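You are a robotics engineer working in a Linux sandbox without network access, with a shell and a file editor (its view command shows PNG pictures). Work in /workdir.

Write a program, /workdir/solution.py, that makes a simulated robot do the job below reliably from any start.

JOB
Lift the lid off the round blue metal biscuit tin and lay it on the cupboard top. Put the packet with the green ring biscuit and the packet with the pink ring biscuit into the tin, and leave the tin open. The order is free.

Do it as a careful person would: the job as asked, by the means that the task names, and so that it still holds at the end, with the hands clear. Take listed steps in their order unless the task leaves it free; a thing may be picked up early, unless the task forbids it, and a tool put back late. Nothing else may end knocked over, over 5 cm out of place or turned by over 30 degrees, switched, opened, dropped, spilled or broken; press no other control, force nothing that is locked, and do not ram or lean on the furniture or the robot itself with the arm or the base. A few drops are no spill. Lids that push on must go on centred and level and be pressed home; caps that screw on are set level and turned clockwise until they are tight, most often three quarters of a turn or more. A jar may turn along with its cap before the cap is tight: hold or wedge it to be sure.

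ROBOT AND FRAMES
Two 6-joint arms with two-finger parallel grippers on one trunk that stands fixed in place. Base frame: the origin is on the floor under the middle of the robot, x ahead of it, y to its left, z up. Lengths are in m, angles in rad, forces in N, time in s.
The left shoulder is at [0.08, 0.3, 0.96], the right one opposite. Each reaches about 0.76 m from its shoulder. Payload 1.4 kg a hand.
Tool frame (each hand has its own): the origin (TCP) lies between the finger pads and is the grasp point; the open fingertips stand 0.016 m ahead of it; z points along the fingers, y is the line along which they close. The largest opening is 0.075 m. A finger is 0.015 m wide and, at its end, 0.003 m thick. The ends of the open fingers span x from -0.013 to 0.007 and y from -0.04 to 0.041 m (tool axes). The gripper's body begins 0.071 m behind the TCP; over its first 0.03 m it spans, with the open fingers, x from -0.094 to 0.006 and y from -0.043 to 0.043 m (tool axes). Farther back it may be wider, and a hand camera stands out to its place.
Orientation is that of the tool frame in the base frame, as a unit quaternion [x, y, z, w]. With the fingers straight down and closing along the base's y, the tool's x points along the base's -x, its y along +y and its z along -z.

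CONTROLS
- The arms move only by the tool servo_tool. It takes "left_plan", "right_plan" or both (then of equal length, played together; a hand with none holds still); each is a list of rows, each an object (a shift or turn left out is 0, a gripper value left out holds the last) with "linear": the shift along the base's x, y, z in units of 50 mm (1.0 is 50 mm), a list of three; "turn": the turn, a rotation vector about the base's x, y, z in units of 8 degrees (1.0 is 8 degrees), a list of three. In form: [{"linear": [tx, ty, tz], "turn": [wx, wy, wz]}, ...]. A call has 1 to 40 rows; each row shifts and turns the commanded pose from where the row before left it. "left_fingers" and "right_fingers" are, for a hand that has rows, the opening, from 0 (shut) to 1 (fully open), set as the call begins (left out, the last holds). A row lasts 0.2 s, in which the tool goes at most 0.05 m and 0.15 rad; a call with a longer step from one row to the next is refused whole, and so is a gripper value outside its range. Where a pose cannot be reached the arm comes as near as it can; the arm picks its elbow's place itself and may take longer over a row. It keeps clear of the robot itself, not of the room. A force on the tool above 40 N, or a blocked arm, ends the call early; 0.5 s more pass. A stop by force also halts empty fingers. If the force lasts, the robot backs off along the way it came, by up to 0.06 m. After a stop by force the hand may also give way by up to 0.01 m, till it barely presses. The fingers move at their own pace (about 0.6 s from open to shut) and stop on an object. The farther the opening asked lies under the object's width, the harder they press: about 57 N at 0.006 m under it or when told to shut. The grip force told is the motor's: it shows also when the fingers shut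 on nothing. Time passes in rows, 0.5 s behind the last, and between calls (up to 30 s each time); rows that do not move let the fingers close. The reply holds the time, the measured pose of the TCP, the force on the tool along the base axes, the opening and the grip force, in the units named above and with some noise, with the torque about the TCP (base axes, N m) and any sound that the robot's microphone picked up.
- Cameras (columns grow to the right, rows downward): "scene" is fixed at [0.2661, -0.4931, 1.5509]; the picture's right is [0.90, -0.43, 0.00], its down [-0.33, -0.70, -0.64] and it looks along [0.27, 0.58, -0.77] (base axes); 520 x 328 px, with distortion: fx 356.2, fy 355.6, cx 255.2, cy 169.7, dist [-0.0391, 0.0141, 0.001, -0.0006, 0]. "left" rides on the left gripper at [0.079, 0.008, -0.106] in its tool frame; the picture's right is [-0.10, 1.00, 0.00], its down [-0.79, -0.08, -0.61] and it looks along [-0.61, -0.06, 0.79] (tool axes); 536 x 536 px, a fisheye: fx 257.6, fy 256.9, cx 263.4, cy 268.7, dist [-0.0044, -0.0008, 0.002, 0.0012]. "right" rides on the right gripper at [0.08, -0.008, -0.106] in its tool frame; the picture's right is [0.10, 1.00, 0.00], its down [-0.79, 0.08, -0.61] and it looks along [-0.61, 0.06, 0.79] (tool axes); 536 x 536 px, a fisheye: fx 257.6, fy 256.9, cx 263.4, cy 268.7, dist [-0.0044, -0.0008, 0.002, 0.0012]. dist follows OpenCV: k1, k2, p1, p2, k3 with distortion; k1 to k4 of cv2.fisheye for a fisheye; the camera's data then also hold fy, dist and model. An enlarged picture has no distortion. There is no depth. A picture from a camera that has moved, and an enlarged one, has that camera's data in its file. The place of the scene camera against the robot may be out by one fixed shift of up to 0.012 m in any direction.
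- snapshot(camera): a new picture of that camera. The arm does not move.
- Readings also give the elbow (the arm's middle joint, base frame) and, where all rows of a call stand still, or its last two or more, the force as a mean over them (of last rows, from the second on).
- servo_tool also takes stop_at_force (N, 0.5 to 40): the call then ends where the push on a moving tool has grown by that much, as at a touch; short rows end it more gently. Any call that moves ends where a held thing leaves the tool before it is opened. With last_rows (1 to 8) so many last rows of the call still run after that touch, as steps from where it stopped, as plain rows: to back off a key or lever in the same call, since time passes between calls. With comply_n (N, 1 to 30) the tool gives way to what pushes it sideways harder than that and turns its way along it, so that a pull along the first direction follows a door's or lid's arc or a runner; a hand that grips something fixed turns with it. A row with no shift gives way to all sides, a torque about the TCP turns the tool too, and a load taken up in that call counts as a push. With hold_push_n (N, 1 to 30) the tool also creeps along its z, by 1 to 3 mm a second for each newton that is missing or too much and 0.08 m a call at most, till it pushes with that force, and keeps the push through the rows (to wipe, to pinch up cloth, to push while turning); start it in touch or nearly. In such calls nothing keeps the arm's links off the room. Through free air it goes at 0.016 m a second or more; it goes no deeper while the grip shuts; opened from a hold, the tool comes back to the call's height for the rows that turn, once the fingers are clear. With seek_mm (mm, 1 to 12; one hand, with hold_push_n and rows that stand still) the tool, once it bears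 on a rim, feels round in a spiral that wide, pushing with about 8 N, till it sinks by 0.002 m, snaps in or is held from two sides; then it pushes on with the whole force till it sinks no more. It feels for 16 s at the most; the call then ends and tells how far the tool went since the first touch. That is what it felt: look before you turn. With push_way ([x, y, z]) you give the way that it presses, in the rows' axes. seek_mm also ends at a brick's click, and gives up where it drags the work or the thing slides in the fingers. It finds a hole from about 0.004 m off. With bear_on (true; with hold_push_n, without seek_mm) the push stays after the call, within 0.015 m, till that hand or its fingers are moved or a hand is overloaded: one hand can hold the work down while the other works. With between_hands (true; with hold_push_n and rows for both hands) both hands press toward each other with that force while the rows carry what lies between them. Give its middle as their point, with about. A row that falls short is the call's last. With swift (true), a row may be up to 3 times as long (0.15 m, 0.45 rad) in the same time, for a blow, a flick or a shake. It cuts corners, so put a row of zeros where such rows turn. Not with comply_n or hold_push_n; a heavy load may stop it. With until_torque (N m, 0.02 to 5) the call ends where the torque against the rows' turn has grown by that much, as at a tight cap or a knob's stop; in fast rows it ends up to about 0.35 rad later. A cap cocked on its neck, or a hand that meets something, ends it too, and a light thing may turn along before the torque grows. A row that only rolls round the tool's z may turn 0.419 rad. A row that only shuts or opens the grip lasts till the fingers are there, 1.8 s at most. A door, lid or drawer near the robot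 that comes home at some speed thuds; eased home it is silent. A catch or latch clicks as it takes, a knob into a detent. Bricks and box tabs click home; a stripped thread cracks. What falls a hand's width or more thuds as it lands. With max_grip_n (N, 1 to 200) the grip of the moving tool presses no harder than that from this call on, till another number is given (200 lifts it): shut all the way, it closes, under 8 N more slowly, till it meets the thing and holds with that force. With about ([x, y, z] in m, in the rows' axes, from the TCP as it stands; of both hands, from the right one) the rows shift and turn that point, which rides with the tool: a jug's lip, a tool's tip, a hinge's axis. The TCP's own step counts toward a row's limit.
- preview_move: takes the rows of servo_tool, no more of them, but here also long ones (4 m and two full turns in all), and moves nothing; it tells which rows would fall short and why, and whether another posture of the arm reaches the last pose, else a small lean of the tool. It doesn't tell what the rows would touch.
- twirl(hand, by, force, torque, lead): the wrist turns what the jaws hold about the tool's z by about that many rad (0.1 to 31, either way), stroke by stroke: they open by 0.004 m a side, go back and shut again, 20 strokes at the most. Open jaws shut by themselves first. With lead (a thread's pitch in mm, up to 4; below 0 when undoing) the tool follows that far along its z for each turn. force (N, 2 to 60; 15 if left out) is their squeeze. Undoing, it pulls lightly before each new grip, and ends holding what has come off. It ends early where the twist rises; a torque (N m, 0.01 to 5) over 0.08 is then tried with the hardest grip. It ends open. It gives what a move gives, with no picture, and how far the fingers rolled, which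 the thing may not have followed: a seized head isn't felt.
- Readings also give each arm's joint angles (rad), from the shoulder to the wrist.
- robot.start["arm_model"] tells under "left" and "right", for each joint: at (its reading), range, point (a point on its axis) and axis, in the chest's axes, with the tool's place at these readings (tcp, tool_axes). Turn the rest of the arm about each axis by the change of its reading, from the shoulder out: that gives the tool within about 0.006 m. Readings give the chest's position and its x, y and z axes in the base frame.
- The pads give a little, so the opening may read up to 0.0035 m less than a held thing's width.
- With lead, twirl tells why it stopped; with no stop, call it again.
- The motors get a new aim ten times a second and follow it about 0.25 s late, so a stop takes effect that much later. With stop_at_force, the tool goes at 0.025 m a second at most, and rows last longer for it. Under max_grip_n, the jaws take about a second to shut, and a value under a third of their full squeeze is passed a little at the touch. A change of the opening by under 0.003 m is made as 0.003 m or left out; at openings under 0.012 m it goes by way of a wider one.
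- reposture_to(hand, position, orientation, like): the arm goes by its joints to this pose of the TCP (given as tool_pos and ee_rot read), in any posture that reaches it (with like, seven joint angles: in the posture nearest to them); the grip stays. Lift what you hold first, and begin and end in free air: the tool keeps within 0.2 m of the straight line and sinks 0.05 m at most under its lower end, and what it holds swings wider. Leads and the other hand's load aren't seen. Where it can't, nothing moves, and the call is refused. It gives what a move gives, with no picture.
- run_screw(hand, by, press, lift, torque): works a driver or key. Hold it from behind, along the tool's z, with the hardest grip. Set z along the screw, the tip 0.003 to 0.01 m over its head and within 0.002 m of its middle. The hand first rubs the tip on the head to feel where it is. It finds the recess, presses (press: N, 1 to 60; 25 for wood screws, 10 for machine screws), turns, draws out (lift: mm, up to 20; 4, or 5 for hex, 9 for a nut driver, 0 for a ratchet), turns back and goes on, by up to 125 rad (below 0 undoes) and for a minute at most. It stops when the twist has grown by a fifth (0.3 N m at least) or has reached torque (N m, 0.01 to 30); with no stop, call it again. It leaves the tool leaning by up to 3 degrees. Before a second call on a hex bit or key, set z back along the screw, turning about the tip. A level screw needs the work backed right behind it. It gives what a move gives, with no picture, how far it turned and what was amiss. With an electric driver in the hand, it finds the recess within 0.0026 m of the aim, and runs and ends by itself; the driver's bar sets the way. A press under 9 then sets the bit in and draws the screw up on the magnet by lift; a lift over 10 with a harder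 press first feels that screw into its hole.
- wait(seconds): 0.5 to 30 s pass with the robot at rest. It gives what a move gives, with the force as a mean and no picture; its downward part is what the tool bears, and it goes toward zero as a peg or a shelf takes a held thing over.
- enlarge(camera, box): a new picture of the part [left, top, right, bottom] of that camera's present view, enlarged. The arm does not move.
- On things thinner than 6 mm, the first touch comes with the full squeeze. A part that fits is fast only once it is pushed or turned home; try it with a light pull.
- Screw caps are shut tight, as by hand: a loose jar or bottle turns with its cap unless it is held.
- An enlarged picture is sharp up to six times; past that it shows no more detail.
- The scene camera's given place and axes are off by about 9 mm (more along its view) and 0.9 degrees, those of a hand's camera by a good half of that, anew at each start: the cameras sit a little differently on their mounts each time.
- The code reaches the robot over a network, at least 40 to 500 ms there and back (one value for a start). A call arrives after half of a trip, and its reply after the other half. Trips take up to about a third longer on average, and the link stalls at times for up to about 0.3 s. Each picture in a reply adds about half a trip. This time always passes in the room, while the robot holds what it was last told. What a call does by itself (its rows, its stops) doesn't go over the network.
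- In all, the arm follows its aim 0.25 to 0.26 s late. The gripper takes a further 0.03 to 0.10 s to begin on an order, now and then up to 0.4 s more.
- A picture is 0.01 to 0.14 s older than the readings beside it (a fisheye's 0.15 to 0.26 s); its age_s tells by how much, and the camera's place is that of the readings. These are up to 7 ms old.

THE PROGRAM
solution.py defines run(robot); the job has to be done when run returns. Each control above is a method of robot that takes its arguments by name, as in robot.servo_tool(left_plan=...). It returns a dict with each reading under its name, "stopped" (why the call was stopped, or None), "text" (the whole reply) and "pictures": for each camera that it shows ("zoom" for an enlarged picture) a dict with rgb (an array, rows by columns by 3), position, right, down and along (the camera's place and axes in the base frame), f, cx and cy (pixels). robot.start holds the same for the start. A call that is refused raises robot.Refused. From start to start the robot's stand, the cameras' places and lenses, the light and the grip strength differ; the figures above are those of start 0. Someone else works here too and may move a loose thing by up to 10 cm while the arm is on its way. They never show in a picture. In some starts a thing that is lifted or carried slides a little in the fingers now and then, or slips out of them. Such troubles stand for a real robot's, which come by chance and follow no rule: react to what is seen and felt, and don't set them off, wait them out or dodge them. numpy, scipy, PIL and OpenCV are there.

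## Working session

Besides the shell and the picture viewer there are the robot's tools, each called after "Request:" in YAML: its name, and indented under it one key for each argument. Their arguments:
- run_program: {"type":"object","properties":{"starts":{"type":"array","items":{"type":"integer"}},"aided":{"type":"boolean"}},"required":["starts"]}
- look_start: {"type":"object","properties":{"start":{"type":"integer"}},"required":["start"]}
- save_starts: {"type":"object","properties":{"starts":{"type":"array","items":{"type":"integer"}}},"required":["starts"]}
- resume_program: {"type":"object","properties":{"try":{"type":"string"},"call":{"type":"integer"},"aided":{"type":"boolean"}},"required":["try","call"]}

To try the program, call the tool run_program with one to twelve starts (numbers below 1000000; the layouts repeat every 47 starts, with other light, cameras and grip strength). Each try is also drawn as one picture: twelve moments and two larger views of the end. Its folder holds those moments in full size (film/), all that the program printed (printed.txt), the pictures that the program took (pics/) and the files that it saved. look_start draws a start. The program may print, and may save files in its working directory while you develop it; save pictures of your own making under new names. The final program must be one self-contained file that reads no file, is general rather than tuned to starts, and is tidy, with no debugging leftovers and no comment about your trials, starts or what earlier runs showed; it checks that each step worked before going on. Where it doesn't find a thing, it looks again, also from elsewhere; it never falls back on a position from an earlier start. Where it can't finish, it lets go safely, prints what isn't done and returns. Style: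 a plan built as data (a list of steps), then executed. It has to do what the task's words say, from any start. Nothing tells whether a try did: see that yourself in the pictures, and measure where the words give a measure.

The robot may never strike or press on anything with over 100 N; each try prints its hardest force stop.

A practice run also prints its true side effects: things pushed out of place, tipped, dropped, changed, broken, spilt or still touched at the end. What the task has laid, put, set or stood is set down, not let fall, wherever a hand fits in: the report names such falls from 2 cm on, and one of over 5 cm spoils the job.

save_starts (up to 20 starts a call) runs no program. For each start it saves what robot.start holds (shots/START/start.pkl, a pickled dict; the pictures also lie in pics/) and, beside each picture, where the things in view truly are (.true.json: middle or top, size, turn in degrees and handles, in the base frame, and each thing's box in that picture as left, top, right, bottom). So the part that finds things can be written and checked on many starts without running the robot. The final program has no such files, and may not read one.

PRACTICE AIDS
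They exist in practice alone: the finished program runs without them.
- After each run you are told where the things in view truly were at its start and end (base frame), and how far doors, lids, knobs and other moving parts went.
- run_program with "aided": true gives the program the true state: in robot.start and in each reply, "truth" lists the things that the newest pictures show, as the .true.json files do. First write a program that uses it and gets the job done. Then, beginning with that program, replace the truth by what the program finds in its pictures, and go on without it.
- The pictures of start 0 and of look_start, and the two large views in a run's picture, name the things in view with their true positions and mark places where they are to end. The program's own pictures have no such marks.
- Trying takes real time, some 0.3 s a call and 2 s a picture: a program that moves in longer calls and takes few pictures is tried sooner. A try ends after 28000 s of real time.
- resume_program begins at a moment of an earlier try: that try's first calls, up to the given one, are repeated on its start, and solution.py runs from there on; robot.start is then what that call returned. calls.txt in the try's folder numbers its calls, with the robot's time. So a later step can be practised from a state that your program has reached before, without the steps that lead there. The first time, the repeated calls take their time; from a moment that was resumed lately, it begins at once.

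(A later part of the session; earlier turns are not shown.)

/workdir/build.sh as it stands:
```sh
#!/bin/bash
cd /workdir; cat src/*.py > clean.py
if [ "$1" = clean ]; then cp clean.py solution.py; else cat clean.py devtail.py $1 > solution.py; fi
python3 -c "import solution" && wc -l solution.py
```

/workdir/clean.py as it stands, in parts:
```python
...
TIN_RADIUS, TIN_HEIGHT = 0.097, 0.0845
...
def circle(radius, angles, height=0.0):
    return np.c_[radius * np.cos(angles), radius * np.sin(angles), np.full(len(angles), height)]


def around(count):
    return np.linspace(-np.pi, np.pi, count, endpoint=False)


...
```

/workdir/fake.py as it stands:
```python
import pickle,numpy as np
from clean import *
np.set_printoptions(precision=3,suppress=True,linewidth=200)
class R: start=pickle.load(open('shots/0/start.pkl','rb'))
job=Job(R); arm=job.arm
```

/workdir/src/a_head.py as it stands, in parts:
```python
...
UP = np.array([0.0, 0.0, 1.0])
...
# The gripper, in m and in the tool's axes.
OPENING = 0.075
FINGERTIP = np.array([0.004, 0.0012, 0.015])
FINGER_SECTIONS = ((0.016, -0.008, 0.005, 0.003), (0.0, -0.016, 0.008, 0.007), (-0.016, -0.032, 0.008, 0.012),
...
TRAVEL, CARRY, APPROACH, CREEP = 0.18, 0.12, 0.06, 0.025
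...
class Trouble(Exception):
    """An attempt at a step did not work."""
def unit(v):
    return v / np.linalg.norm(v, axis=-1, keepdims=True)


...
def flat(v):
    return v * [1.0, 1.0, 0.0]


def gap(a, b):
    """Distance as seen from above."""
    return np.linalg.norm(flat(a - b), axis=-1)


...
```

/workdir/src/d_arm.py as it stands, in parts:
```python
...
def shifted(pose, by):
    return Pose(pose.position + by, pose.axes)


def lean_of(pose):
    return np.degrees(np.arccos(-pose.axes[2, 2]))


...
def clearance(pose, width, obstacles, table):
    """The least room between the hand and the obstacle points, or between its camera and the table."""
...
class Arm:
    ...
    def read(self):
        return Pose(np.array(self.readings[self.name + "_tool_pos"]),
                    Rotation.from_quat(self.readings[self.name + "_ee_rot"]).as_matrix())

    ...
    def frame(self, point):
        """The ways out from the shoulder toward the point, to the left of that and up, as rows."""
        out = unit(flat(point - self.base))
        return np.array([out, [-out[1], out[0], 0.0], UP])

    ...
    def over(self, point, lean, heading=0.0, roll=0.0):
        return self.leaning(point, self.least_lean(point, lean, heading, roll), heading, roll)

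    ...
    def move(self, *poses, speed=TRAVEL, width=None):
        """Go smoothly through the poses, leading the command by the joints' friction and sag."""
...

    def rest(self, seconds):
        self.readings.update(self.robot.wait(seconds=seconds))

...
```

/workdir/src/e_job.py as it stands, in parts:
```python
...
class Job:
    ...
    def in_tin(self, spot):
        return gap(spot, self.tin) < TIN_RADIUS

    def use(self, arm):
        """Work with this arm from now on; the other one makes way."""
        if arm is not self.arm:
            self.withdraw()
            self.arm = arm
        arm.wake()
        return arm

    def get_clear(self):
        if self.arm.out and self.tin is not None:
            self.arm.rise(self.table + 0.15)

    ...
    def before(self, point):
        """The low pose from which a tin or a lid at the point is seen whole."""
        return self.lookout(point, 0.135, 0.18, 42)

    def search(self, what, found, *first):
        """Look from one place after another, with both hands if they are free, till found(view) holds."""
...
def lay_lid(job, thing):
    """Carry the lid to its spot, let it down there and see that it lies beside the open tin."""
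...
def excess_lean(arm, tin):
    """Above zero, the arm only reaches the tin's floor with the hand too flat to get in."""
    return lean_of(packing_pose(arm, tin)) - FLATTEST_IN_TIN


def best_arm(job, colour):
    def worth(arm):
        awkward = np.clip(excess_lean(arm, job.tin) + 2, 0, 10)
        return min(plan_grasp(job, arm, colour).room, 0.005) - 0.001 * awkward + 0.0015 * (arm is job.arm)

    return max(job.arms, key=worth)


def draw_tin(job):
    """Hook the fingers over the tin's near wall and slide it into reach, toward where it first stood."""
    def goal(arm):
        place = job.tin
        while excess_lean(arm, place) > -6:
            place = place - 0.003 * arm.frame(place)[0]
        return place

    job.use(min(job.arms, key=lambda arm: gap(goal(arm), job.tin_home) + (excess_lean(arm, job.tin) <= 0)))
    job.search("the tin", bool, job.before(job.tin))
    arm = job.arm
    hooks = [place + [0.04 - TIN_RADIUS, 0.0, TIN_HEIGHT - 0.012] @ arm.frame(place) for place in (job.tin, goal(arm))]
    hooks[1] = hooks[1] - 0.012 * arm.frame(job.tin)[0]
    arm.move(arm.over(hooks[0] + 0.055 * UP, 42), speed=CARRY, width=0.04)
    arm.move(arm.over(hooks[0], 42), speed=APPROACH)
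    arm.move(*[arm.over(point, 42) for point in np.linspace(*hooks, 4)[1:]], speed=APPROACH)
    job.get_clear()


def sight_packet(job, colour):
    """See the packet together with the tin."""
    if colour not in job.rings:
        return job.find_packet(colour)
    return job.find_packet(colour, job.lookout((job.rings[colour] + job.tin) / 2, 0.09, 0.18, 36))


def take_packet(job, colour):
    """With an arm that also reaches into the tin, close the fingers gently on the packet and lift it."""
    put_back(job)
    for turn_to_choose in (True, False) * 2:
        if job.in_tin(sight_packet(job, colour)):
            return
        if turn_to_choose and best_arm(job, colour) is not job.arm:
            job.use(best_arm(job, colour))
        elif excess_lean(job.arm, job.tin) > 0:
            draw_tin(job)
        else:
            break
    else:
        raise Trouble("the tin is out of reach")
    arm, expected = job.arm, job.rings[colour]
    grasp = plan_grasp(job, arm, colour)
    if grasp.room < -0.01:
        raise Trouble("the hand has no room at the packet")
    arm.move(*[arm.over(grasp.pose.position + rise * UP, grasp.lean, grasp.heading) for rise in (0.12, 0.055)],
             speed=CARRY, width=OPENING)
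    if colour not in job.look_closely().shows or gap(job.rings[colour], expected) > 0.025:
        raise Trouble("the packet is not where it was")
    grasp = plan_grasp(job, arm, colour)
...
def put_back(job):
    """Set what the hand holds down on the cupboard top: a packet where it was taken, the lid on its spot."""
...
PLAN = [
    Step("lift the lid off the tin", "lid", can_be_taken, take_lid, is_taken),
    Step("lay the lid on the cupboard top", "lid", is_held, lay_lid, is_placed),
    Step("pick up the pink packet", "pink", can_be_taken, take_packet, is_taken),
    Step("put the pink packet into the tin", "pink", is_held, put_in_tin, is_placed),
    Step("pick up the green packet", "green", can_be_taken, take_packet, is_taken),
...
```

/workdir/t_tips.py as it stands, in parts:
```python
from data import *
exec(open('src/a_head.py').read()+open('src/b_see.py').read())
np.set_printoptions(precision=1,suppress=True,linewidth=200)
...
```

```bash
cd /workdir && for r in runs/0{18,19,2}*_start*; do echo -n "$r: "; grep -o "bisc\[[^]]*\]" $r/log.txt 2>/dev/null | python3 -c "
import sys,numpy as np
P=[np.array(eval(l[4:]))[:2] for l in sys.stdin]
o=[P[0]] if P else []
for p in P:
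    if np.linalg.norm(p-o[-1])>0.012: o.append(p)
print(' '.join(str(x) for x in o) if len(o)>1 else '')"; done | grep "\["
```

```text
runs/018_start11: [0.68 0.  ] [0.668 0.003]
runs/018_start2: [0.68 0.  ] [0.669 0.006]
runs/018_start6: [ 0.68 -0.05] [ 0.721 -0.123]
runs/019_start17: [0.68 0.  ] [ 0.743 -0.025] [0.695 0.   ]
runs/019_start18: [ 0.68 -0.05] [ 0.716 -0.087]
runs/019_start19: [0.68 0.05] [ 0.738 -0.006] [0.723 0.001] [0.711 0.009]
runs/019_start20: [0.68 0.  ] [ 0.764 -0.036] [0.683 0.004]
runs/024_start22: [0.68 0.05] [0.739 0.04 ] [0.711 0.053]
runs/024_start24: [0.68 0.05] [ 0.709 -0.022] [ 0.689 -0.013]
runs/024_start27: [0.68 0.  ] [0.668 0.008]
```

```bash
cd /workdir && cat > opt4.py <<'E'
from fake import *
for ty in (0.05,0,-0.05):
  tin=np.array([0.68,ty,0.8]); job.tin=tin
  obs=np.vstack([tin+circle(TIN_RADIUS,around(360),h) for h in np.linspace(0.02,TIN_HEIGHT,12)])
  for h in (0.029,0.034):
   for lat in (0.0,0.012,0.02):
    print('ty',ty,'h',h,'lat',lat,end=': ')
    for rad in (-0.012,-0.006,0,0.006,0.012):
        best=None
        for hd in (0,5,10,15):
            p=arm.over(tin+[rad,lat,h]@arm.frame(tin),40,hd)
            c=clearance(p,0.068,obs,0.8)
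            if hd==0:c0=c
            if best is None or c>best[0]: best=(c,hd)
        print('%+.3f l%.0f c%+5.1f (%+5.1f h%2d)'%(rad,lean_of(p),c0*1000,best[0]*1000,best[1]),end=' | ')
    print()
E
python3 opt4.py; for s in 024_start27 018_start11 018_start2; do echo $s; grep -E "^#.*put_in_tin|pic" runs/$s/log.txt | sed -E 's/samp\[[^]]*\]\/[A-Za-z0-9.]*//g; s/lid\[.*//; s/ F \[.*//' | awk '/pic/{k=$3$4; if(k!=p){print; p=k}; next} /descend|l put_in_tin to|r put_in_tin to/{print}' | cut -c1-150; done
```

```text
ty 0.05 h 0.029 lat 0.0: -0.012 l48 c +6.3 ( +6.3 h 0) | -0.006 l49 c +7.2 ( +7.2 h 0) | +0.000 l50 c +2.4 ( +2.4 h 0) | +0.006 l52 c -2.8 ( -2.8 h 5) | +0.012 l53 c -4.4 ( -4.4 h 0) | 
ty 0.05 h 0.029 lat 0.012: -0.012 l48 c +0.6 ( +1.0 h 5) | -0.006 l49 c +3.9 ( +5.0 h10) | +0.000 l50 c +2.2 ( +2.2 h 0) | +0.006 l52 c -2.9 ( -2.9 h 0) | +0.012 l53 c -5.4 ( -5.1 h 5) | 
ty 0.05 h 0.029 lat 0.02: -0.012 l48 c -2.0 ( -1.0 h15) | -0.006 l49 c +0.2 ( +2.6 h15) | +0.000 l50 c +2.2 ( +2.2 h 0) | +0.006 l52 c -2.9 ( -2.9 h 0) | +0.012 l53 c -5.9 ( -5.4 h15) | 
ty 0.05 h 0.034 lat 0.0: -0.012 l48 c +8.5 ( +8.5 h 0) | -0.006 l49 c+10.6 (+10.6 h 0) | +0.000 l50 c +5.4 ( +5.4 h 5) | +0.006 l52 c +0.4 ( +0.4 h 5) | +0.012 l53 c -4.7 ( -4.7 h 5) | 
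ty 0.05 h 0.034 lat 0.012: -0.012 l48 c +3.7 ( +3.7 h 0) | -0.006 l49 c +5.4 ( +5.8 h15) | +0.000 l50 c +5.3 ( +5.3 h 0) | +0.006 l52 c +0.2 ( +0.2 h 0) | +0.012 l53 c -4.8 ( -4.8 h 0) | 
ty 0.05 h 0.034 lat 0.02: -0.012 l48 c +0.1 ( +0.4 h10) | -0.006 l49 c +1.3 ( +3.3 h15) | +0.000 l50 c +3.4 ( +3.9 h 5) | +0.006 l52 c +0.2 ( +0.2 h 0) | +0.012 l53 c -4.7 ( -4.7 h 0) | 
ty 0 h 0.029 lat 0.0: -0.012 l52 c +3.4 ( +3.4 h 0) | -0.006 l53 c +6.1 ( +6.1 h 0) | +0.000 l54 c +1.1 ( +1.1 h 0) | +0.006 l56 c -4.0 ( -4.0 h 0) | +0.012 l58 c -5.9 ( -5.9 h 5) | 
ty 0 h 0.029 lat 0.012: -0.012 l52 c -0.9 ( -0.7 h10) | -0.006 l53 c +0.9 ( +2.7 h15) | +0.000 l54 c +1.0 ( +1.0 h 0) | +0.006 l56 c -4.1 ( -4.1 h 0) | +0.012 l58 c -6.0 ( -5.3 h10) | 
ty 0 h 0.029 lat 0.02: -0.012 l52 c -3.6 ( -2.6 h10) | -0.006 l53 c -1.9 ( +0.5 h15) | +0.000 l54 c +0.9 ( +0.9 h 0) | +0.006 l56 c -4.0 ( -4.0 h 0) | +0.012 l58 c -5.7 ( -5.7 h10) | 
ty 0 h 0.034 lat 0.0: -0.012 l52 c +2.5 ( +2.5 h 0) | -0.006 l53 c +7.1 ( +7.1 h 0) | +0.000 l54 c +4.1 ( +4.1 h 0) | +0.006 l56 c -1.2 ( -1.2 h 5) | +0.012 l58 c -5.8 ( -5.7 h10) | 
ty 0 h 0.034 lat 0.012: -0.012 l52 c -1.6 ( -0.9 h15) | -0.006 l53 c +1.3 ( +3.1 h15) | +0.000 l54 c +4.0 ( +4.0 h 0) | +0.006 l56 c -1.3 ( -1.3 h 0) | +0.012 l58 c -6.0 ( -5.2 h10) | 
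ty 0 h 0.034 lat 0.02: -0.012 l52 c -3.8 ( -2.8 h15) | -0.006 l53 c -1.7 ( +0.8 h15) | +0.000 l54 c +1.5 ( +2.3 h 5) | +0.006 l56 c -1.3 ( -1.3 h 0) | +0.012 l58 c -6.0 ( -5.7 h15) | 
ty -0.05 h 0.029 lat 0.0: -0.012 l57 c +1.1 ( +1.1 h 0) | -0.006 l59 c +1.8 ( +1.8 h 0) | +0.000 l61 c -3.3 ( -3.3 h 0) | +0.006 l63 c -8.4 ( -8.4 h 0) | +0.012 l66 c-13.4 (-13.4 h 0) | 
ty -0.05 h 0.029 lat 0.012: -0.012 l57 c -2.4 ( -2.3 h 5) | -0.006 l59 c -1.2 ( -0.6 h 5) | +0.000 l61 c -3.3 ( -3.3 h 0) | +0.006 l64 c -8.4 ( -8.4 h 0) | +0.012 l66 c-13.4 (-13.4 h 0) | 
ty -0.05 h 0.029 lat 0.02: -0.012 l57 c -4.8 ( -4.0 h10) | -0.006 l59 c -3.6 ( -2.5 h10) | +0.000 l61 c -3.3 ( -3.3 h 0) | +0.006 l64 c -8.4 ( -8.4 h 0) | +0.012 l66 c-14.7 (-14.7 h 0) | 
ty -0.05 h 0.034 lat 0.0: -0.012 l57 c -0.0 ( -0.0 h 0) | -0.006 l59 c +3.9 ( +3.9 h 0) | +0.000 l61 c +1.7 ( +1.7 h 0) | +0.006 l64 c -3.4 ( -3.4 h 0) | +0.012 l66 c -9.7 ( -9.7 h 0) | 
ty -0.05 h 0.034 lat 0.012: -0.012 l57 c -3.0 ( -2.6 h 5) | -0.006 l59 c -0.7 ( +0.4 h10) | +0.000 l61 c +1.7 ( +1.7 h 0) | +0.006 l64 c -3.4 ( -3.4 h 0) | +0.012 l66 c -9.7 ( -9.7 h 0) | 
ty -0.05 h 0.034 lat 0.02: -0.012 l57 c -4.9 ( -4.5 h 5) | -0.006 l59 c -3.4 ( -1.3 h15) | +0.000 l61 c -0.4 ( -0.3 h 5) | +0.006 l64 c -3.4 ( -3.4 h 0) | +0.012 l66 c -9.7 ( -9.7 h 0) | 
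024_start27
  pic 003_left bisc[0.68, 0.0, 0.842]/0   
  pic 025_left bisc[0.671, 0.005, 0.842]/0   
#37 t86 l put_in_tin to [ 0.6642 -0.0031  0.9336] lean 58 err [0.6 0.4 4.6] deg [-0.1 -0.4  0.1] w 0.0309
#39 t90 l put_in_tin/descend to [ 0.6699 -0.0083  0.8443] lean 56 err [4.2 0.6 5.8] deg [-0.  -0.9 -0.2] w 0.0309
#40 t93 l put_in_tin/descend to [ 0.6699 -0.0083  0.8363] lean 56 err [-0.4 -0.1  5.2] deg [-0.  -0.4 -0.1] w 0.0309
#42 t97 l put_in_tin to [ 0.6699 -0.0083  0.9373] lean 60 err [ -4.9  -0.2 -23. ] deg [0.1 2.3 0.1] w 0.0681
  pic 044_left bisc[0.669, 0.003, 0.842]/0   
#56 t131 l put_in_tin to [0.6776 0.0291 0.9339] lean 58 err [ 1.2 -0.4  0.2] deg [ 0.3 -0.4 -0. ] w 0.0312
#58 t135 l put_in_tin/descend to [0.6863 0.0298 0.8442] lean 55 err [1.3 0.2 3. ] deg [ 0.1 -0.2  0.1] w 0.0312
#59 t137 l put_in_tin/descend to [0.6863 0.0298 0.8362] lean 55 err [-0.4 -0.3  2.2] deg [ 0.2 -0.3  0. ] w 0.0312
#61 t142 l put_in_tin to [0.6863 0.0298 0.9372] lean 60 err [-2.7 -0.1 -8.6] deg [-0.3  1.2  0. ] w 0.0681
  pic 063_left bisc[0.668, 0.008, 0.842]/0   
018_start11
  pic 003_left bisc[0.68, 0.0, 0.842]/0   
  pic 025_left bisc[0.67, 0.005, 0.842]/0   
#37 t76 l put_in_tin to [ 0.6567 -0.0161  0.9298] lean 54 err [-0.5  1.9  3.6] deg [ 0.3 -0.1  0.1] w 0.0310
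#39 t81 l put_in_tin/descend to [ 0.6546 -0.0183  0.8376] lean 48 err [ 2.6 -1.1  6.5] deg [-0.  -0.7 -0.2] w 0.0310
#40 t83 l put_in_tin/descend to [ 0.6546 -0.0183  0.8296] lean 48 err [ 1.   0.3 -8.2] deg [ 0.   0.1 -0.1] w 0.0310
#41 t84 l put_in_tin/descend to [ 0.6546 -0.0183  0.8296] lean 48 err [-5.3 -1.1 -3.9] deg [0.1 1.3 0.1] w 0.0310
#43 t89 l put_in_tin to [ 0.6546 -0.0183  0.9306] lean 54 err [3.3 0.2 3.7] deg [-0.2 -0.4  0.1] w 0.0679
  pic 045_left bisc[0.668, 0.003, 0.842]/0   
#57 t116 l put_in_tin to [0.671  0.0152 0.9301] lean 54 err [-0.7 -1.4  2.9] deg [ 0.2 -0.1 -0.2] w 0.0307
#59 t121 l put_in_tin/descend to [0.6721 0.0195 0.8374] lean 48 err [0.2 0.8 1.1] deg [-0.2 -0.2  0.1] w 0.0307
#60 t122 l put_in_tin/descend to [0.6721 0.0195 0.8294] lean 48 err [ 1.1 -0.8  0.3] deg [-0.1 -0.4 -0.1] w 0.0307
#62 t127 l put_in_tin to [0.6721 0.0195 0.9304] lean 53 err [-2.1  0.7 -9.5] deg [0.2 1.4 0.3] w 0.0677
  pic 064_left bisc[0.667, 0.008, 0.842]/0   
018_start2
  pic 003_left bisc[0.68, 0.0, 0.842]/0   
  pic 026_left bisc[0.675, 0.002, 0.842]/0   
#38 t74 l put_in_tin to [ 0.6768 -0.008   0.9294] lean 59 err [1.5 1.1 9.8] deg [ 0.1 -0.8  0.2] w 0.0308
#40 t78 l put_in_tin/descend to [ 0.6754 -0.0168  0.8366] lean 54 err [ 2.4 -2.1  3.8] deg [ 0.  -0.8 -0.1] w 0.0308
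#41 t79 l put_in_tin/descend to [ 0.6754 -0.0168  0.8286] lean 54 err [-2.5  1.  -4.8] deg [0.  0.4 0.1] w 0.0308
#43 t84 l put_in_tin to [ 0.6754 -0.0168  0.9296] lean 59 err [-0.3  0.8  0.4] deg [ 0.   0.4 -0.1] w 0.0676
  pic 045_left bisc[0.67, 0.0, 0.842]/0   
#57 t110 l put_in_tin to [0.6881 0.0223 0.9289] lean 58 err [ 3.9 -1.  15.5] deg [ 0.  -1.9 -0. ] w 0.0308
#59 t114 l put_in_tin/descend to [0.691  0.0194 0.838 ] lean 54 err [ 1.6 -0.4  4.3] deg [ 0.1 -0.6  0.1] w 0.0308
#60 t116 l put_in_tin/descend to [0.691  0.0194 0.83  ] lean 54 err [-0.1 -0.8 -2.4] deg [-0.1  0.1 -0.3] w 0.0308
#62 t121 l put_in_tin to [0.691  0.0194 0.931 ] lean 59 err [ -2.4   1.6 -11.2] deg [-0.   1.4  0.2] w 0.0678
  pic 064_left bisc[0.669, 0.006, 0.842]/0   
```

```bash
cd /workdir && python3 - <<'E'
s=open('src/e_job.py').read()
a=s.index('def draw_tin(job):'); b=s.index('def sight_packet')
s=s[:a]+'''def hook_pose(arm, tin, way, room):
    """The fingertips just inside the tin, with so much room to its rim on the side that the way points to."""
    rim = tin + circle(TIN_RADIUS, around(120), TIN_HEIGHT)
    poses = [arm.over(tin + off * way + (TIN_HEIGHT - 0.012) * UP, 42) for off in np.arange(0.08, 0.045, -0.002)]
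    return max(poses, key=lambda pose: min(clearance(pose, HOOK_OPENING, rim, tin[2]), room))


def draw_tin(job):
    """Hook the fingers over the tin's rim and slide it into this arm's reach, close to where it first stood."""
    goal = flat(job.tin_home) + job.table * UP
    while excess_lean(job.arm, goal) > -3:
        goal = goal - 0.003 * job.arm.frame(goal)[0]

    def awkwardness(arm):
        way = unit(flat(goal - job.tin))
        return way @ arm.frame(job.tin)[0] + 0.03 * max(lean_of(hook_pose(arm, job.tin, way, 0.0)) - 60, 0)

    job.use(min(job.arms, key=lambda arm: awkwardness(arm) - 0.2 * (arm is job.arm)))
    for near_enough in (0.0, 0.015, 0.025):
        job.search("the tin", bool, job.before(job.tin))
        if gap(job.tin, goal) <= near_enough:
            return
        arm, way = job.arm, unit(flat(goal - job.tin))
        hook, drawn = hook_pose(arm, job.tin, way, 0.006), hook_pose(arm, goal, way, -0.002)
        arm.move(arm.over(hook.position + 0.055 * UP, lean_of(hook)), speed=CARRY, width=HOOK_OPENING)
        arm.move(hook, speed=APPROACH)
        if arm.move(drawn, speed=APPROACH) > 0.004:
            arm.move(drawn, speed=CREEP)
        arm.move(shifted(drawn, 0.03 * UP - 0.008 * way), speed=APPROACH)
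        job.get_clear()


'''+s[b:]
a=s.index('def take_packet(job, colour):'); b=s.index('    arm, expected = job.arm, job.rings[colour]')
s=s[:a]+'''def choose_arm(job, colour):
    """Bring up the arm that is to take the packet, and the tin within its reach."""
    arm = best_arm(job, colour)
    if arm is not job.arm:
        job.use(arm)
        sight_packet(job, colour)
    if excess_lean(job.arm, job.tin) > 0:
        draw_tin(job)
        job.use(arm)
        sight_packet(job, colour)
    if excess_lean(job.arm, job.tin) > 0:
        raise Trouble("the tin is out of reach")


def take_packet(job, colour):
    """Close the fingers gently on the packet and lift it."""
    put_back(job)
    if job.in_tin(sight_packet(job, colour)):
        return
    choose_arm(job, colour)
'''+s[b:]
open('src/e_job.py','w').write(s)
s=open('src/a_head.py').read()
s=s.replace("OPENING = 0.075\n","OPENING, HOOK_OPENING = 0.075, 0.02\n")
open('src/a_head.py','w').write(s)
E
cat > x2.py <<'E'

import random
def _lay(job, thing):
    lay_lid(job, thing)
    arm = job.arm
    job.search("tin", bool, job.before(job.tin))
    k = int(abs(job.arm.home.position[1]) * 1e4 + job.arm.home.position[0] * 1e4)
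    rnd = random.Random(k)
    a = np.radians(rnd.uniform(-70, 0)); d = rnd.uniform(0.07, 0.1); way = np.array([np.cos(a), np.sin(a), 0])
    p = job.tin - (TIN_RADIUS + 0.025) * way + 0.065 * UP
    arm.move(arm.over(p + 0.06 * UP, 50), width=0.05); arm.move(arm.over(p, 50), speed=CARRY)
    arm.move(*[arm.over(p + (d + 0.012) * s * way, 50) for s in (0.33, 0.66, 1)], speed=APPROACH)
    arm.move(arm.over(p + (d - 0.01) * way, 50), speed=APPROACH)
    job.get_clear()
    print('pushed', [t['centre'] for t in arm.robot.snapshot(camera='left')['truth'] if t['name'][:4] == 'bisc'])
PLAN[1] = PLAN[1]._replace(act=_lay)
E
./build.sh x2.py
```

```text
1094 solution.py
```

Request:
run_program:
  starts: [28,29,30,31,32,33]
  aided: true

```text
start 28: the program ran to its end; ended at 146 s after 71 calls; force stops 0; side effects: none; picture: runs/025_start28/film.png
truly, at the start (base frame, m): biscuit tin middle [0.68, 0.05, 0.842], turned 0.0 degrees; sample packet middle [0.57, 0.18, 0.809], turned 0.0 degrees; sample packet middle [0.535, 0.09, 0.809], turned 0.0 degrees; four-ring packet middle [0.6, -0.13, 0.807], turned 0.0 degrees; lid middle [0.68, 0.05, 0.888], turned 0.0 degrees
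truly, at the end (base frame, m): biscuit tin middle [0.678, 0.007, 0.842], turned -12.0 degrees; sample packet middle [0.694, 0.017, 0.815]; sample packet middle [0.667, -0.036, 0.814]; four-ring packet middle [0.6, -0.13, 0.807], turned 0.0 degrees; lid middle [0.706, 0.328, 0.817], turned 24.0 degrees
truly, parts that move: right stock cupboard door turns from 0 (shut) to 108 (open) degrees: 0 at the start, 0 to 0 on the way, 0 at the end; left stock cupboard door turns from 0 (shut) to 108 (open) degrees: 0 at the start, 0 to 0 on the way, 0 at the end
pushed [[0.682, 0.004, 0.842]]

start 29: the program ran to its end; ended at 178 s after 84 calls; force stops 0; side effects: none; picture: runs/025_start29/film.png
truly, at the start (base frame, m): biscuit tin middle [0.68, 0.0, 0.842], turned 0.0 degrees; sample packet middle [0.57, 0.13, 0.809], turned 0.0 degrees; sample packet middle [0.535, 0.04, 0.809], turned 0.0 degrees; four-ring packet middle [0.6, -0.18, 0.807], turned 0.0 degrees; lid middle [0.68, 0.0, 0.888], turned 0.0 degrees
truly, at the end (base frame, m): biscuit tin middle [0.667, -0.003, 0.842], turned 0.0 degrees; sample packet middle [0.676, 0.006, 0.815]; sample packet middle [0.653, -0.046, 0.814]; four-ring packet middle [0.6, -0.18, 0.807], turned 0.0 degrees; lid middle [0.675, 0.304, 0.817], turned 27.0 degrees
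truly, parts that move: left stock cupboard door turns from 0 (shut) to 108 (open) degrees: 0 at the start, 0 to 0 on the way, 0 at the end; right stock cupboard door turns from 0 (shut) to 108 (open) degrees: 0 at the start, 0 to 0 on the way, 0 at the end
pushed [[0.767, 0.025, 0.842]]

start 30: the program ran to its end; ended at 200 s after 84 calls; force stops 0; side effects: none; picture: runs/025_start30/film.png
truly, at the start (base frame, m): biscuit tin middle [0.68, 0.05, 0.842], turned 0.0 degrees; sample packet middle [0.57, 0.18, 0.809], turned 0.0 degrees; sample packet middle [0.535, 0.09, 0.809], turned 0.0 degrees; four-ring packet middle [0.6, -0.13, 0.807], turned 0.0 degrees; lid middle [0.68, 0.05, 0.888], turned 0.0 degrees
truly, at the end (base frame, m): biscuit tin middle [0.678, 0.061, 0.842], turned -2.0 degrees; sample packet middle [0.691, 0.072, 0.815]; sample packet middle [0.666, 0.019, 0.814]; four-ring packet middle [0.6, -0.13, 0.807], turned 0.0 degrees; lid middle [0.696, 0.341, 0.817], turned 25.0 degrees
truly, parts that move: right stock cupboard door turns from 0 (shut) to 108 (open) degrees: 0 at the start, 0 to 0 on the way, 0 at the end; left stock cupboard door turns from 0 (shut) to 108 (open) degrees: 0 at the start, 0 to 0 on the way, 0 at the end
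pushed [[0.742, -0.017, 0.842]]

start 31: the program ran to its end; ended at 167 s after 74 calls; force stops 0; side effects: none; picture: runs/025_start31/film.png
truly, at the start (base frame, m): biscuit tin middle [0.68, 0.0, 0.842], turned 0.0 degrees; sample packet middle [0.57, 0.13, 0.809], turned 0.0 degrees; sample packet middle [0.535, 0.04, 0.809], turned 0.0 degrees; four-ring packet middle [0.6, -0.18, 0.807], turned 0.0 degrees; lid middle [0.68, 0.0, 0.888], turned 0.0 degrees
truly, at the end (base frame, m): biscuit tin middle [0.668, -0.031, 0.842], turned -6.0 degrees; sample packet middle [0.679, -0.017, 0.815]; sample packet middle [0.629, -0.07, 0.814]; four-ring packet middle [0.6, -0.18, 0.807], turned 0.0 degrees; lid middle [0.68, 0.3, 0.817], turned 26.0 degrees
truly, parts that move: left stock cupboard door turns from 0 (shut) to 108 (open) degrees: 0 at the start, 0 to 0 on the way, 0 at the end; right stock cupboard door turns from 0 (shut) to 108 (open) degrees: 0 at the start, 0 to 0 on the way, 0 at the end
pushed [[0.672, -0.034, 0.842]]

start 32: the program ran to its end; ended at 184 s after 83 calls; force stops 0; side effects: none; picture: runs/025_start32/film.png
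truly, at the start (base frame, m): biscuit tin middle [0.68, 0.0, 0.842], turned 0.0 degrees; sample packet middle [0.57, 0.13, 0.809], turned 0.0 degrees; sample packet middle [0.535, 0.04, 0.809], turned 0.0 degrees; four-ring packet middle [0.6, -0.18, 0.807], turned 0.0 degrees; lid middle [0.68, 0.0, 0.888], turned 0.0 degrees
truly, at the end (base frame, m): biscuit tin middle [0.67, 0.016, 0.842], turned -1.0 degrees; sample packet middle [0.68, 0.028, 0.814]; sample packet middle [0.656, -0.027, 0.814]; four-ring packet middle [0.6, -0.18, 0.807], turned 0.0 degrees; lid middle [0.687, 0.301, 0.817], turned 26.0 degrees
truly, parts that move: left stock cupboard door turns from 0 (shut) to 108 (open) degrees: 0 at the start, 0 to 0 on the way, 0 at the end; right stock cupboard door turns from 0 (shut) to 108 (open) degrees: 0 at the start, 0 to 0 on the way, 0 at the end
pushed [[0.745, -0.067, 0.842]]

start 33: the program ran to its end; ended at 217 s after 98 calls; force stops 0; side effects: none; picture: runs/025_start33/film.png
truly, at the start (base frame, m): biscuit tin middle [0.68, 0.0, 0.842], turned 0.0 degrees; sample packet middle [0.57, 0.13, 0.809], turned 0.0 degrees; sample packet middle [0.535, 0.04, 0.809], turned 0.0 degrees; four-ring packet middle [0.6, -0.18, 0.807], turned 0.0 degrees; lid middle [0.68, 0.0, 0.888], turned 0.0 degrees
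truly, at the end (base frame, m): biscuit tin middle [0.668, 0.008, 0.842], turned 1.0 degrees; sample packet middle [0.665, -0.016, 0.819]; sample packet middle [0.657, 0.034, 0.814]; four-ring packet middle [0.6, -0.18, 0.807], turned 0.0 degrees; lid middle [0.686, 0.295, 0.817], turned 26.0 degrees
truly, parts that move: left stock cupboard door turns from 0 (shut) to 108 (open) degrees: 0 at the start, 0 to 0 on the way, 0 at the end; right stock cupboard door turns from 0 (shut) to 108 (open) degrees: 0 at the start, 0 to 0 on the way, 0 at the end
pushed [[0.745, -0.066, 0.842]]
```

```bash
cd /workdir && for s in 025_start29 025_start33; do echo $s; grep -E "^#.*draw_tin|pic|park" runs/$s/log.txt | sed -E 's/samp\[[^]]*\]\/[A-Za-z0-9.]*//g; s/lid\[.*//; s/ deg \[[^]]*\]//' | awk '/pic/{k=$3$4; if(k!=p){print; p=k}; next} {print}' | cut -c1-150; done
```

```text
025_start29
  pic 003_left bisc[0.68, 0.0, 0.842]/0   
  pic 025_left bisc[0.677, 0.003, 0.842]/0   
  pic 033_left bisc[0.767, 0.025, 0.842]/0   
#36 t73 l choose_arm/draw_tin/search to [0.6448 0.0594 0.9814] lean 50 err [ 1.8 -1.   7. ] w 0.0505 F [-7.8, 3.2, -2.2]
#38 t77 l take_packet/choose_arm/draw_tin to [0.7208 0.0028 0.9298] lean 67 err [0.2 2.1 4.6] w 0.0205 F [-8.3, 4.5, -0.2]
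#39 t80 l take_packet/choose_arm/draw_tin to [0.7208 0.0028 0.8748] lean 64 err [1.9 0.1 3.8] w 0.0205 F [-8.9, 5.1, 0.2]
#40 t86 l take_packet/choose_arm/draw_tin to [ 0.599  -0.0374  0.8739] lean 43 err [12.2 13.2 11.8] w 0.0203 F [1.3, -0.2, -0.7]
#41 t88 l take_packet/choose_arm/draw_tin to [ 0.599  -0.0374  0.8739] lean 43 err [ 6.3  6.5 12.5] w 0.0201 F [1.5, 2.8, 3.3]
#42 t91 l take_packet/choose_arm/draw_tin to [ 0.6066 -0.0349  0.9039] lean 43 err [ -7.8  -5.3 -12.9] w 0.0203 F [-6.1, 5.5, -1.0]
#43 t95 l draw_tin/get_clear/rise to [ 0.5972 -0.0353  0.9523] lean 48 err [ -7.3 -11.4 -16.2] w 0.0205 F [3.7, -0.8, -1.1]
#44 t97 l choose_arm/draw_tin/search to [0.6446 0.0688 0.9823] lean 50 err [-5.  -5.6 -3.7] w 0.0205 F [-1.6, 0.2, -0.4]
  pic 045_left bisc[0.67, -0.008, 0.842]/0   
  pic 064_left bisc[0.668, -0.008, 0.842]/0   
  pic 083_left bisc[0.667, -0.003, 0.842]/0   
#84 t178 l withdraw/park to [0.4178 0.3028 1.0251] lean 10 err [-0.7 -2.1  2.2] w 0.0682 F [5.1, -1.1, 2.5]
025_start33
  pic 003_left bisc[0.68, 0.0, 0.842]/0   
  pic 024_left bisc[0.678, 0.001, 0.842]/0   
  pic 032_left bisc[0.745, -0.066, 0.842]/0   
#35 t73 l use/withdraw/park to [0.418  0.2998 1.0252] lean 10 err [-0.6 -1.2  1.9] w 0.0507 F [-0.8, -1.5, -2.2]
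#41 t87 r use/withdraw/park to [ 0.4151 -0.3003  1.0243] lean 10 err [-2.5  1.6 -2. ] w 0.0751 F [-1.1, 1.2, -1.7]
#42 t90 l draw_tin/use/wake to [0.418  0.2998 1.0252] lean 40 err [ 0.2 -0.5  2. ] w 0.0745 F [1.7, 0.1, 1.6]
#43 t96 l choose_arm/draw_tin/search to [ 0.6289 -0.0065  0.9808] lean 52 err [-1.3  2.5  2.7] w 0.0745 F [-6.8, 4.6, -2.6]
#45 t99 l take_packet/choose_arm/draw_tin to [ 0.701  -0.0302  0.932 ] lean 65 err [ 1.7 -1.3  3.8] w 0.0197 F [-8.3, 4.3, -0.5]
#46 t102 l take_packet/choose_arm/draw_tin to [ 0.701  -0.0302  0.877 ] lean 62 err [ 1.3 -0.3  4.7] w 0.0197 F [-6.1, 2.8, 0.5]
#47 t107 l take_packet/choose_arm/draw_tin to [0.6206 0.0481 0.8733] lean 42 err [13.7 -7.1  8.7] w 0.0197 F [4.3, -4.6, -0.1]
#48 t109 l take_packet/choose_arm/draw_tin to [0.6206 0.0481 0.8733] lean 42 err [ 7.9 -3.8  9. ] w 0.0197 F [7.1, -5.9, 1.6]
#49 t111 l take_packet/choose_arm/draw_tin to [0.6263 0.0425 0.9033] lean 42 err [-17.6   5.1 -15.8] w 0.0197 F [-4.9, 0.6, -1.2]
#50 t112 l draw_tin/get_clear/rise to [0.6123 0.0543 0.9545] lean 41 err [-5.5  6.2 -5.2] w 0.0197 F [5.9, -2.4, 1.1]
#51 t114 l choose_arm/draw_tin/search to [ 0.6269 -0.0088  0.9845] lean 52 err [-2.1  5.2  1.7] w 0.0197 F [-9.3, 5.5, -3.0]
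  pic 052_left bisc[0.674, 0.008, 0.842]/0   
#53 t120 l use/withdraw/park to [0.418  0.2998 1.0252] lean 10 err [-4.2  0.4 -4.9] w 0.0197 F [0.1, 0.1, -0.7]
  pic 074_right bisc[0.671, 0.009, 0.842]/0   
#77 t174 r use/withdraw/park to [ 0.4151 -0.3003  1.0243] lean 10 err [ 1.  -0.2 -0.8] w 0.0680 F [-1.1, 0.1, -1.3]
  pic 097_left bisc[0.668, 0.008, 0.842]/0   
#98 t217 l withdraw/park to [0.418  0.2998 1.0252] lean 10 err [-3.3 -1.5  2.5] w 0.0683 F [0.3, -0.7, -0.3]
```

View /workdir/runs/025_start33/film.png

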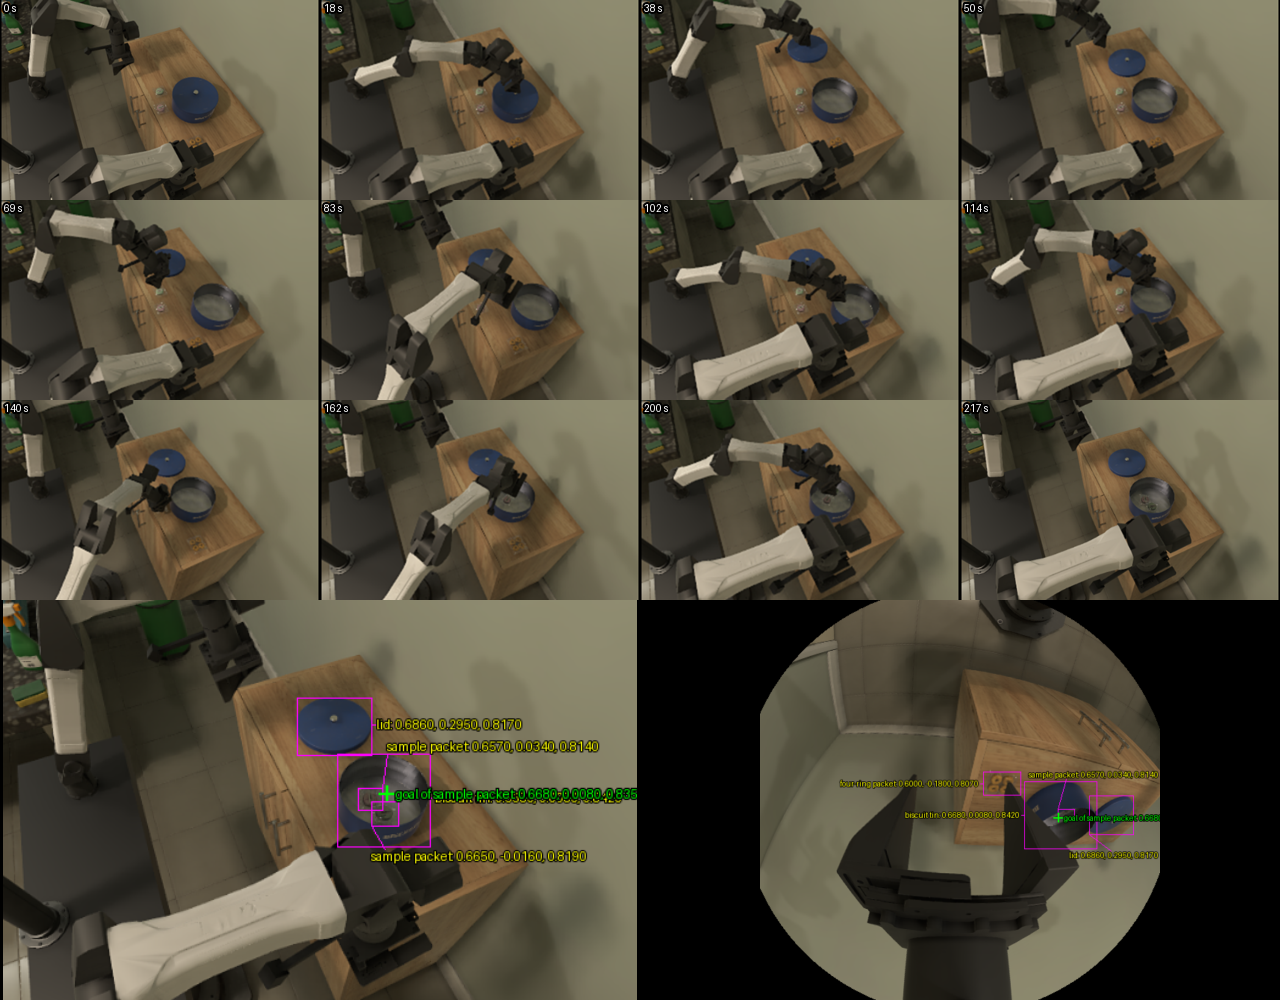

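```bash
cd /workdir && python3 - <<'E'
s=open('src/e_job.py').read()
s=s.replace('''        if arm.move(drawn, speed=APPROACH) > 0.004:
            arm.move(drawn, speed=CREEP)
''','''        arm.pull(drawn)
''')
open('src/e_job.py','w').write(s)
s=open('src/d_arm.py').read()
s=s.replace('''    def rest(self, seconds):''','''    def pull(self, pose):
        """Go to the pose against a load that ends with the move."""
        unloaded = self.sag
        if self.move(pose, speed=APPROACH) > 0.004:
            self.move(pose, speed=CREEP)
        self.sag = unloaded

    def rest(self, seconds):''')
open('src/d_arm.py','w').write(s)
E
./build.sh
```

```text
1084 solution.py
```

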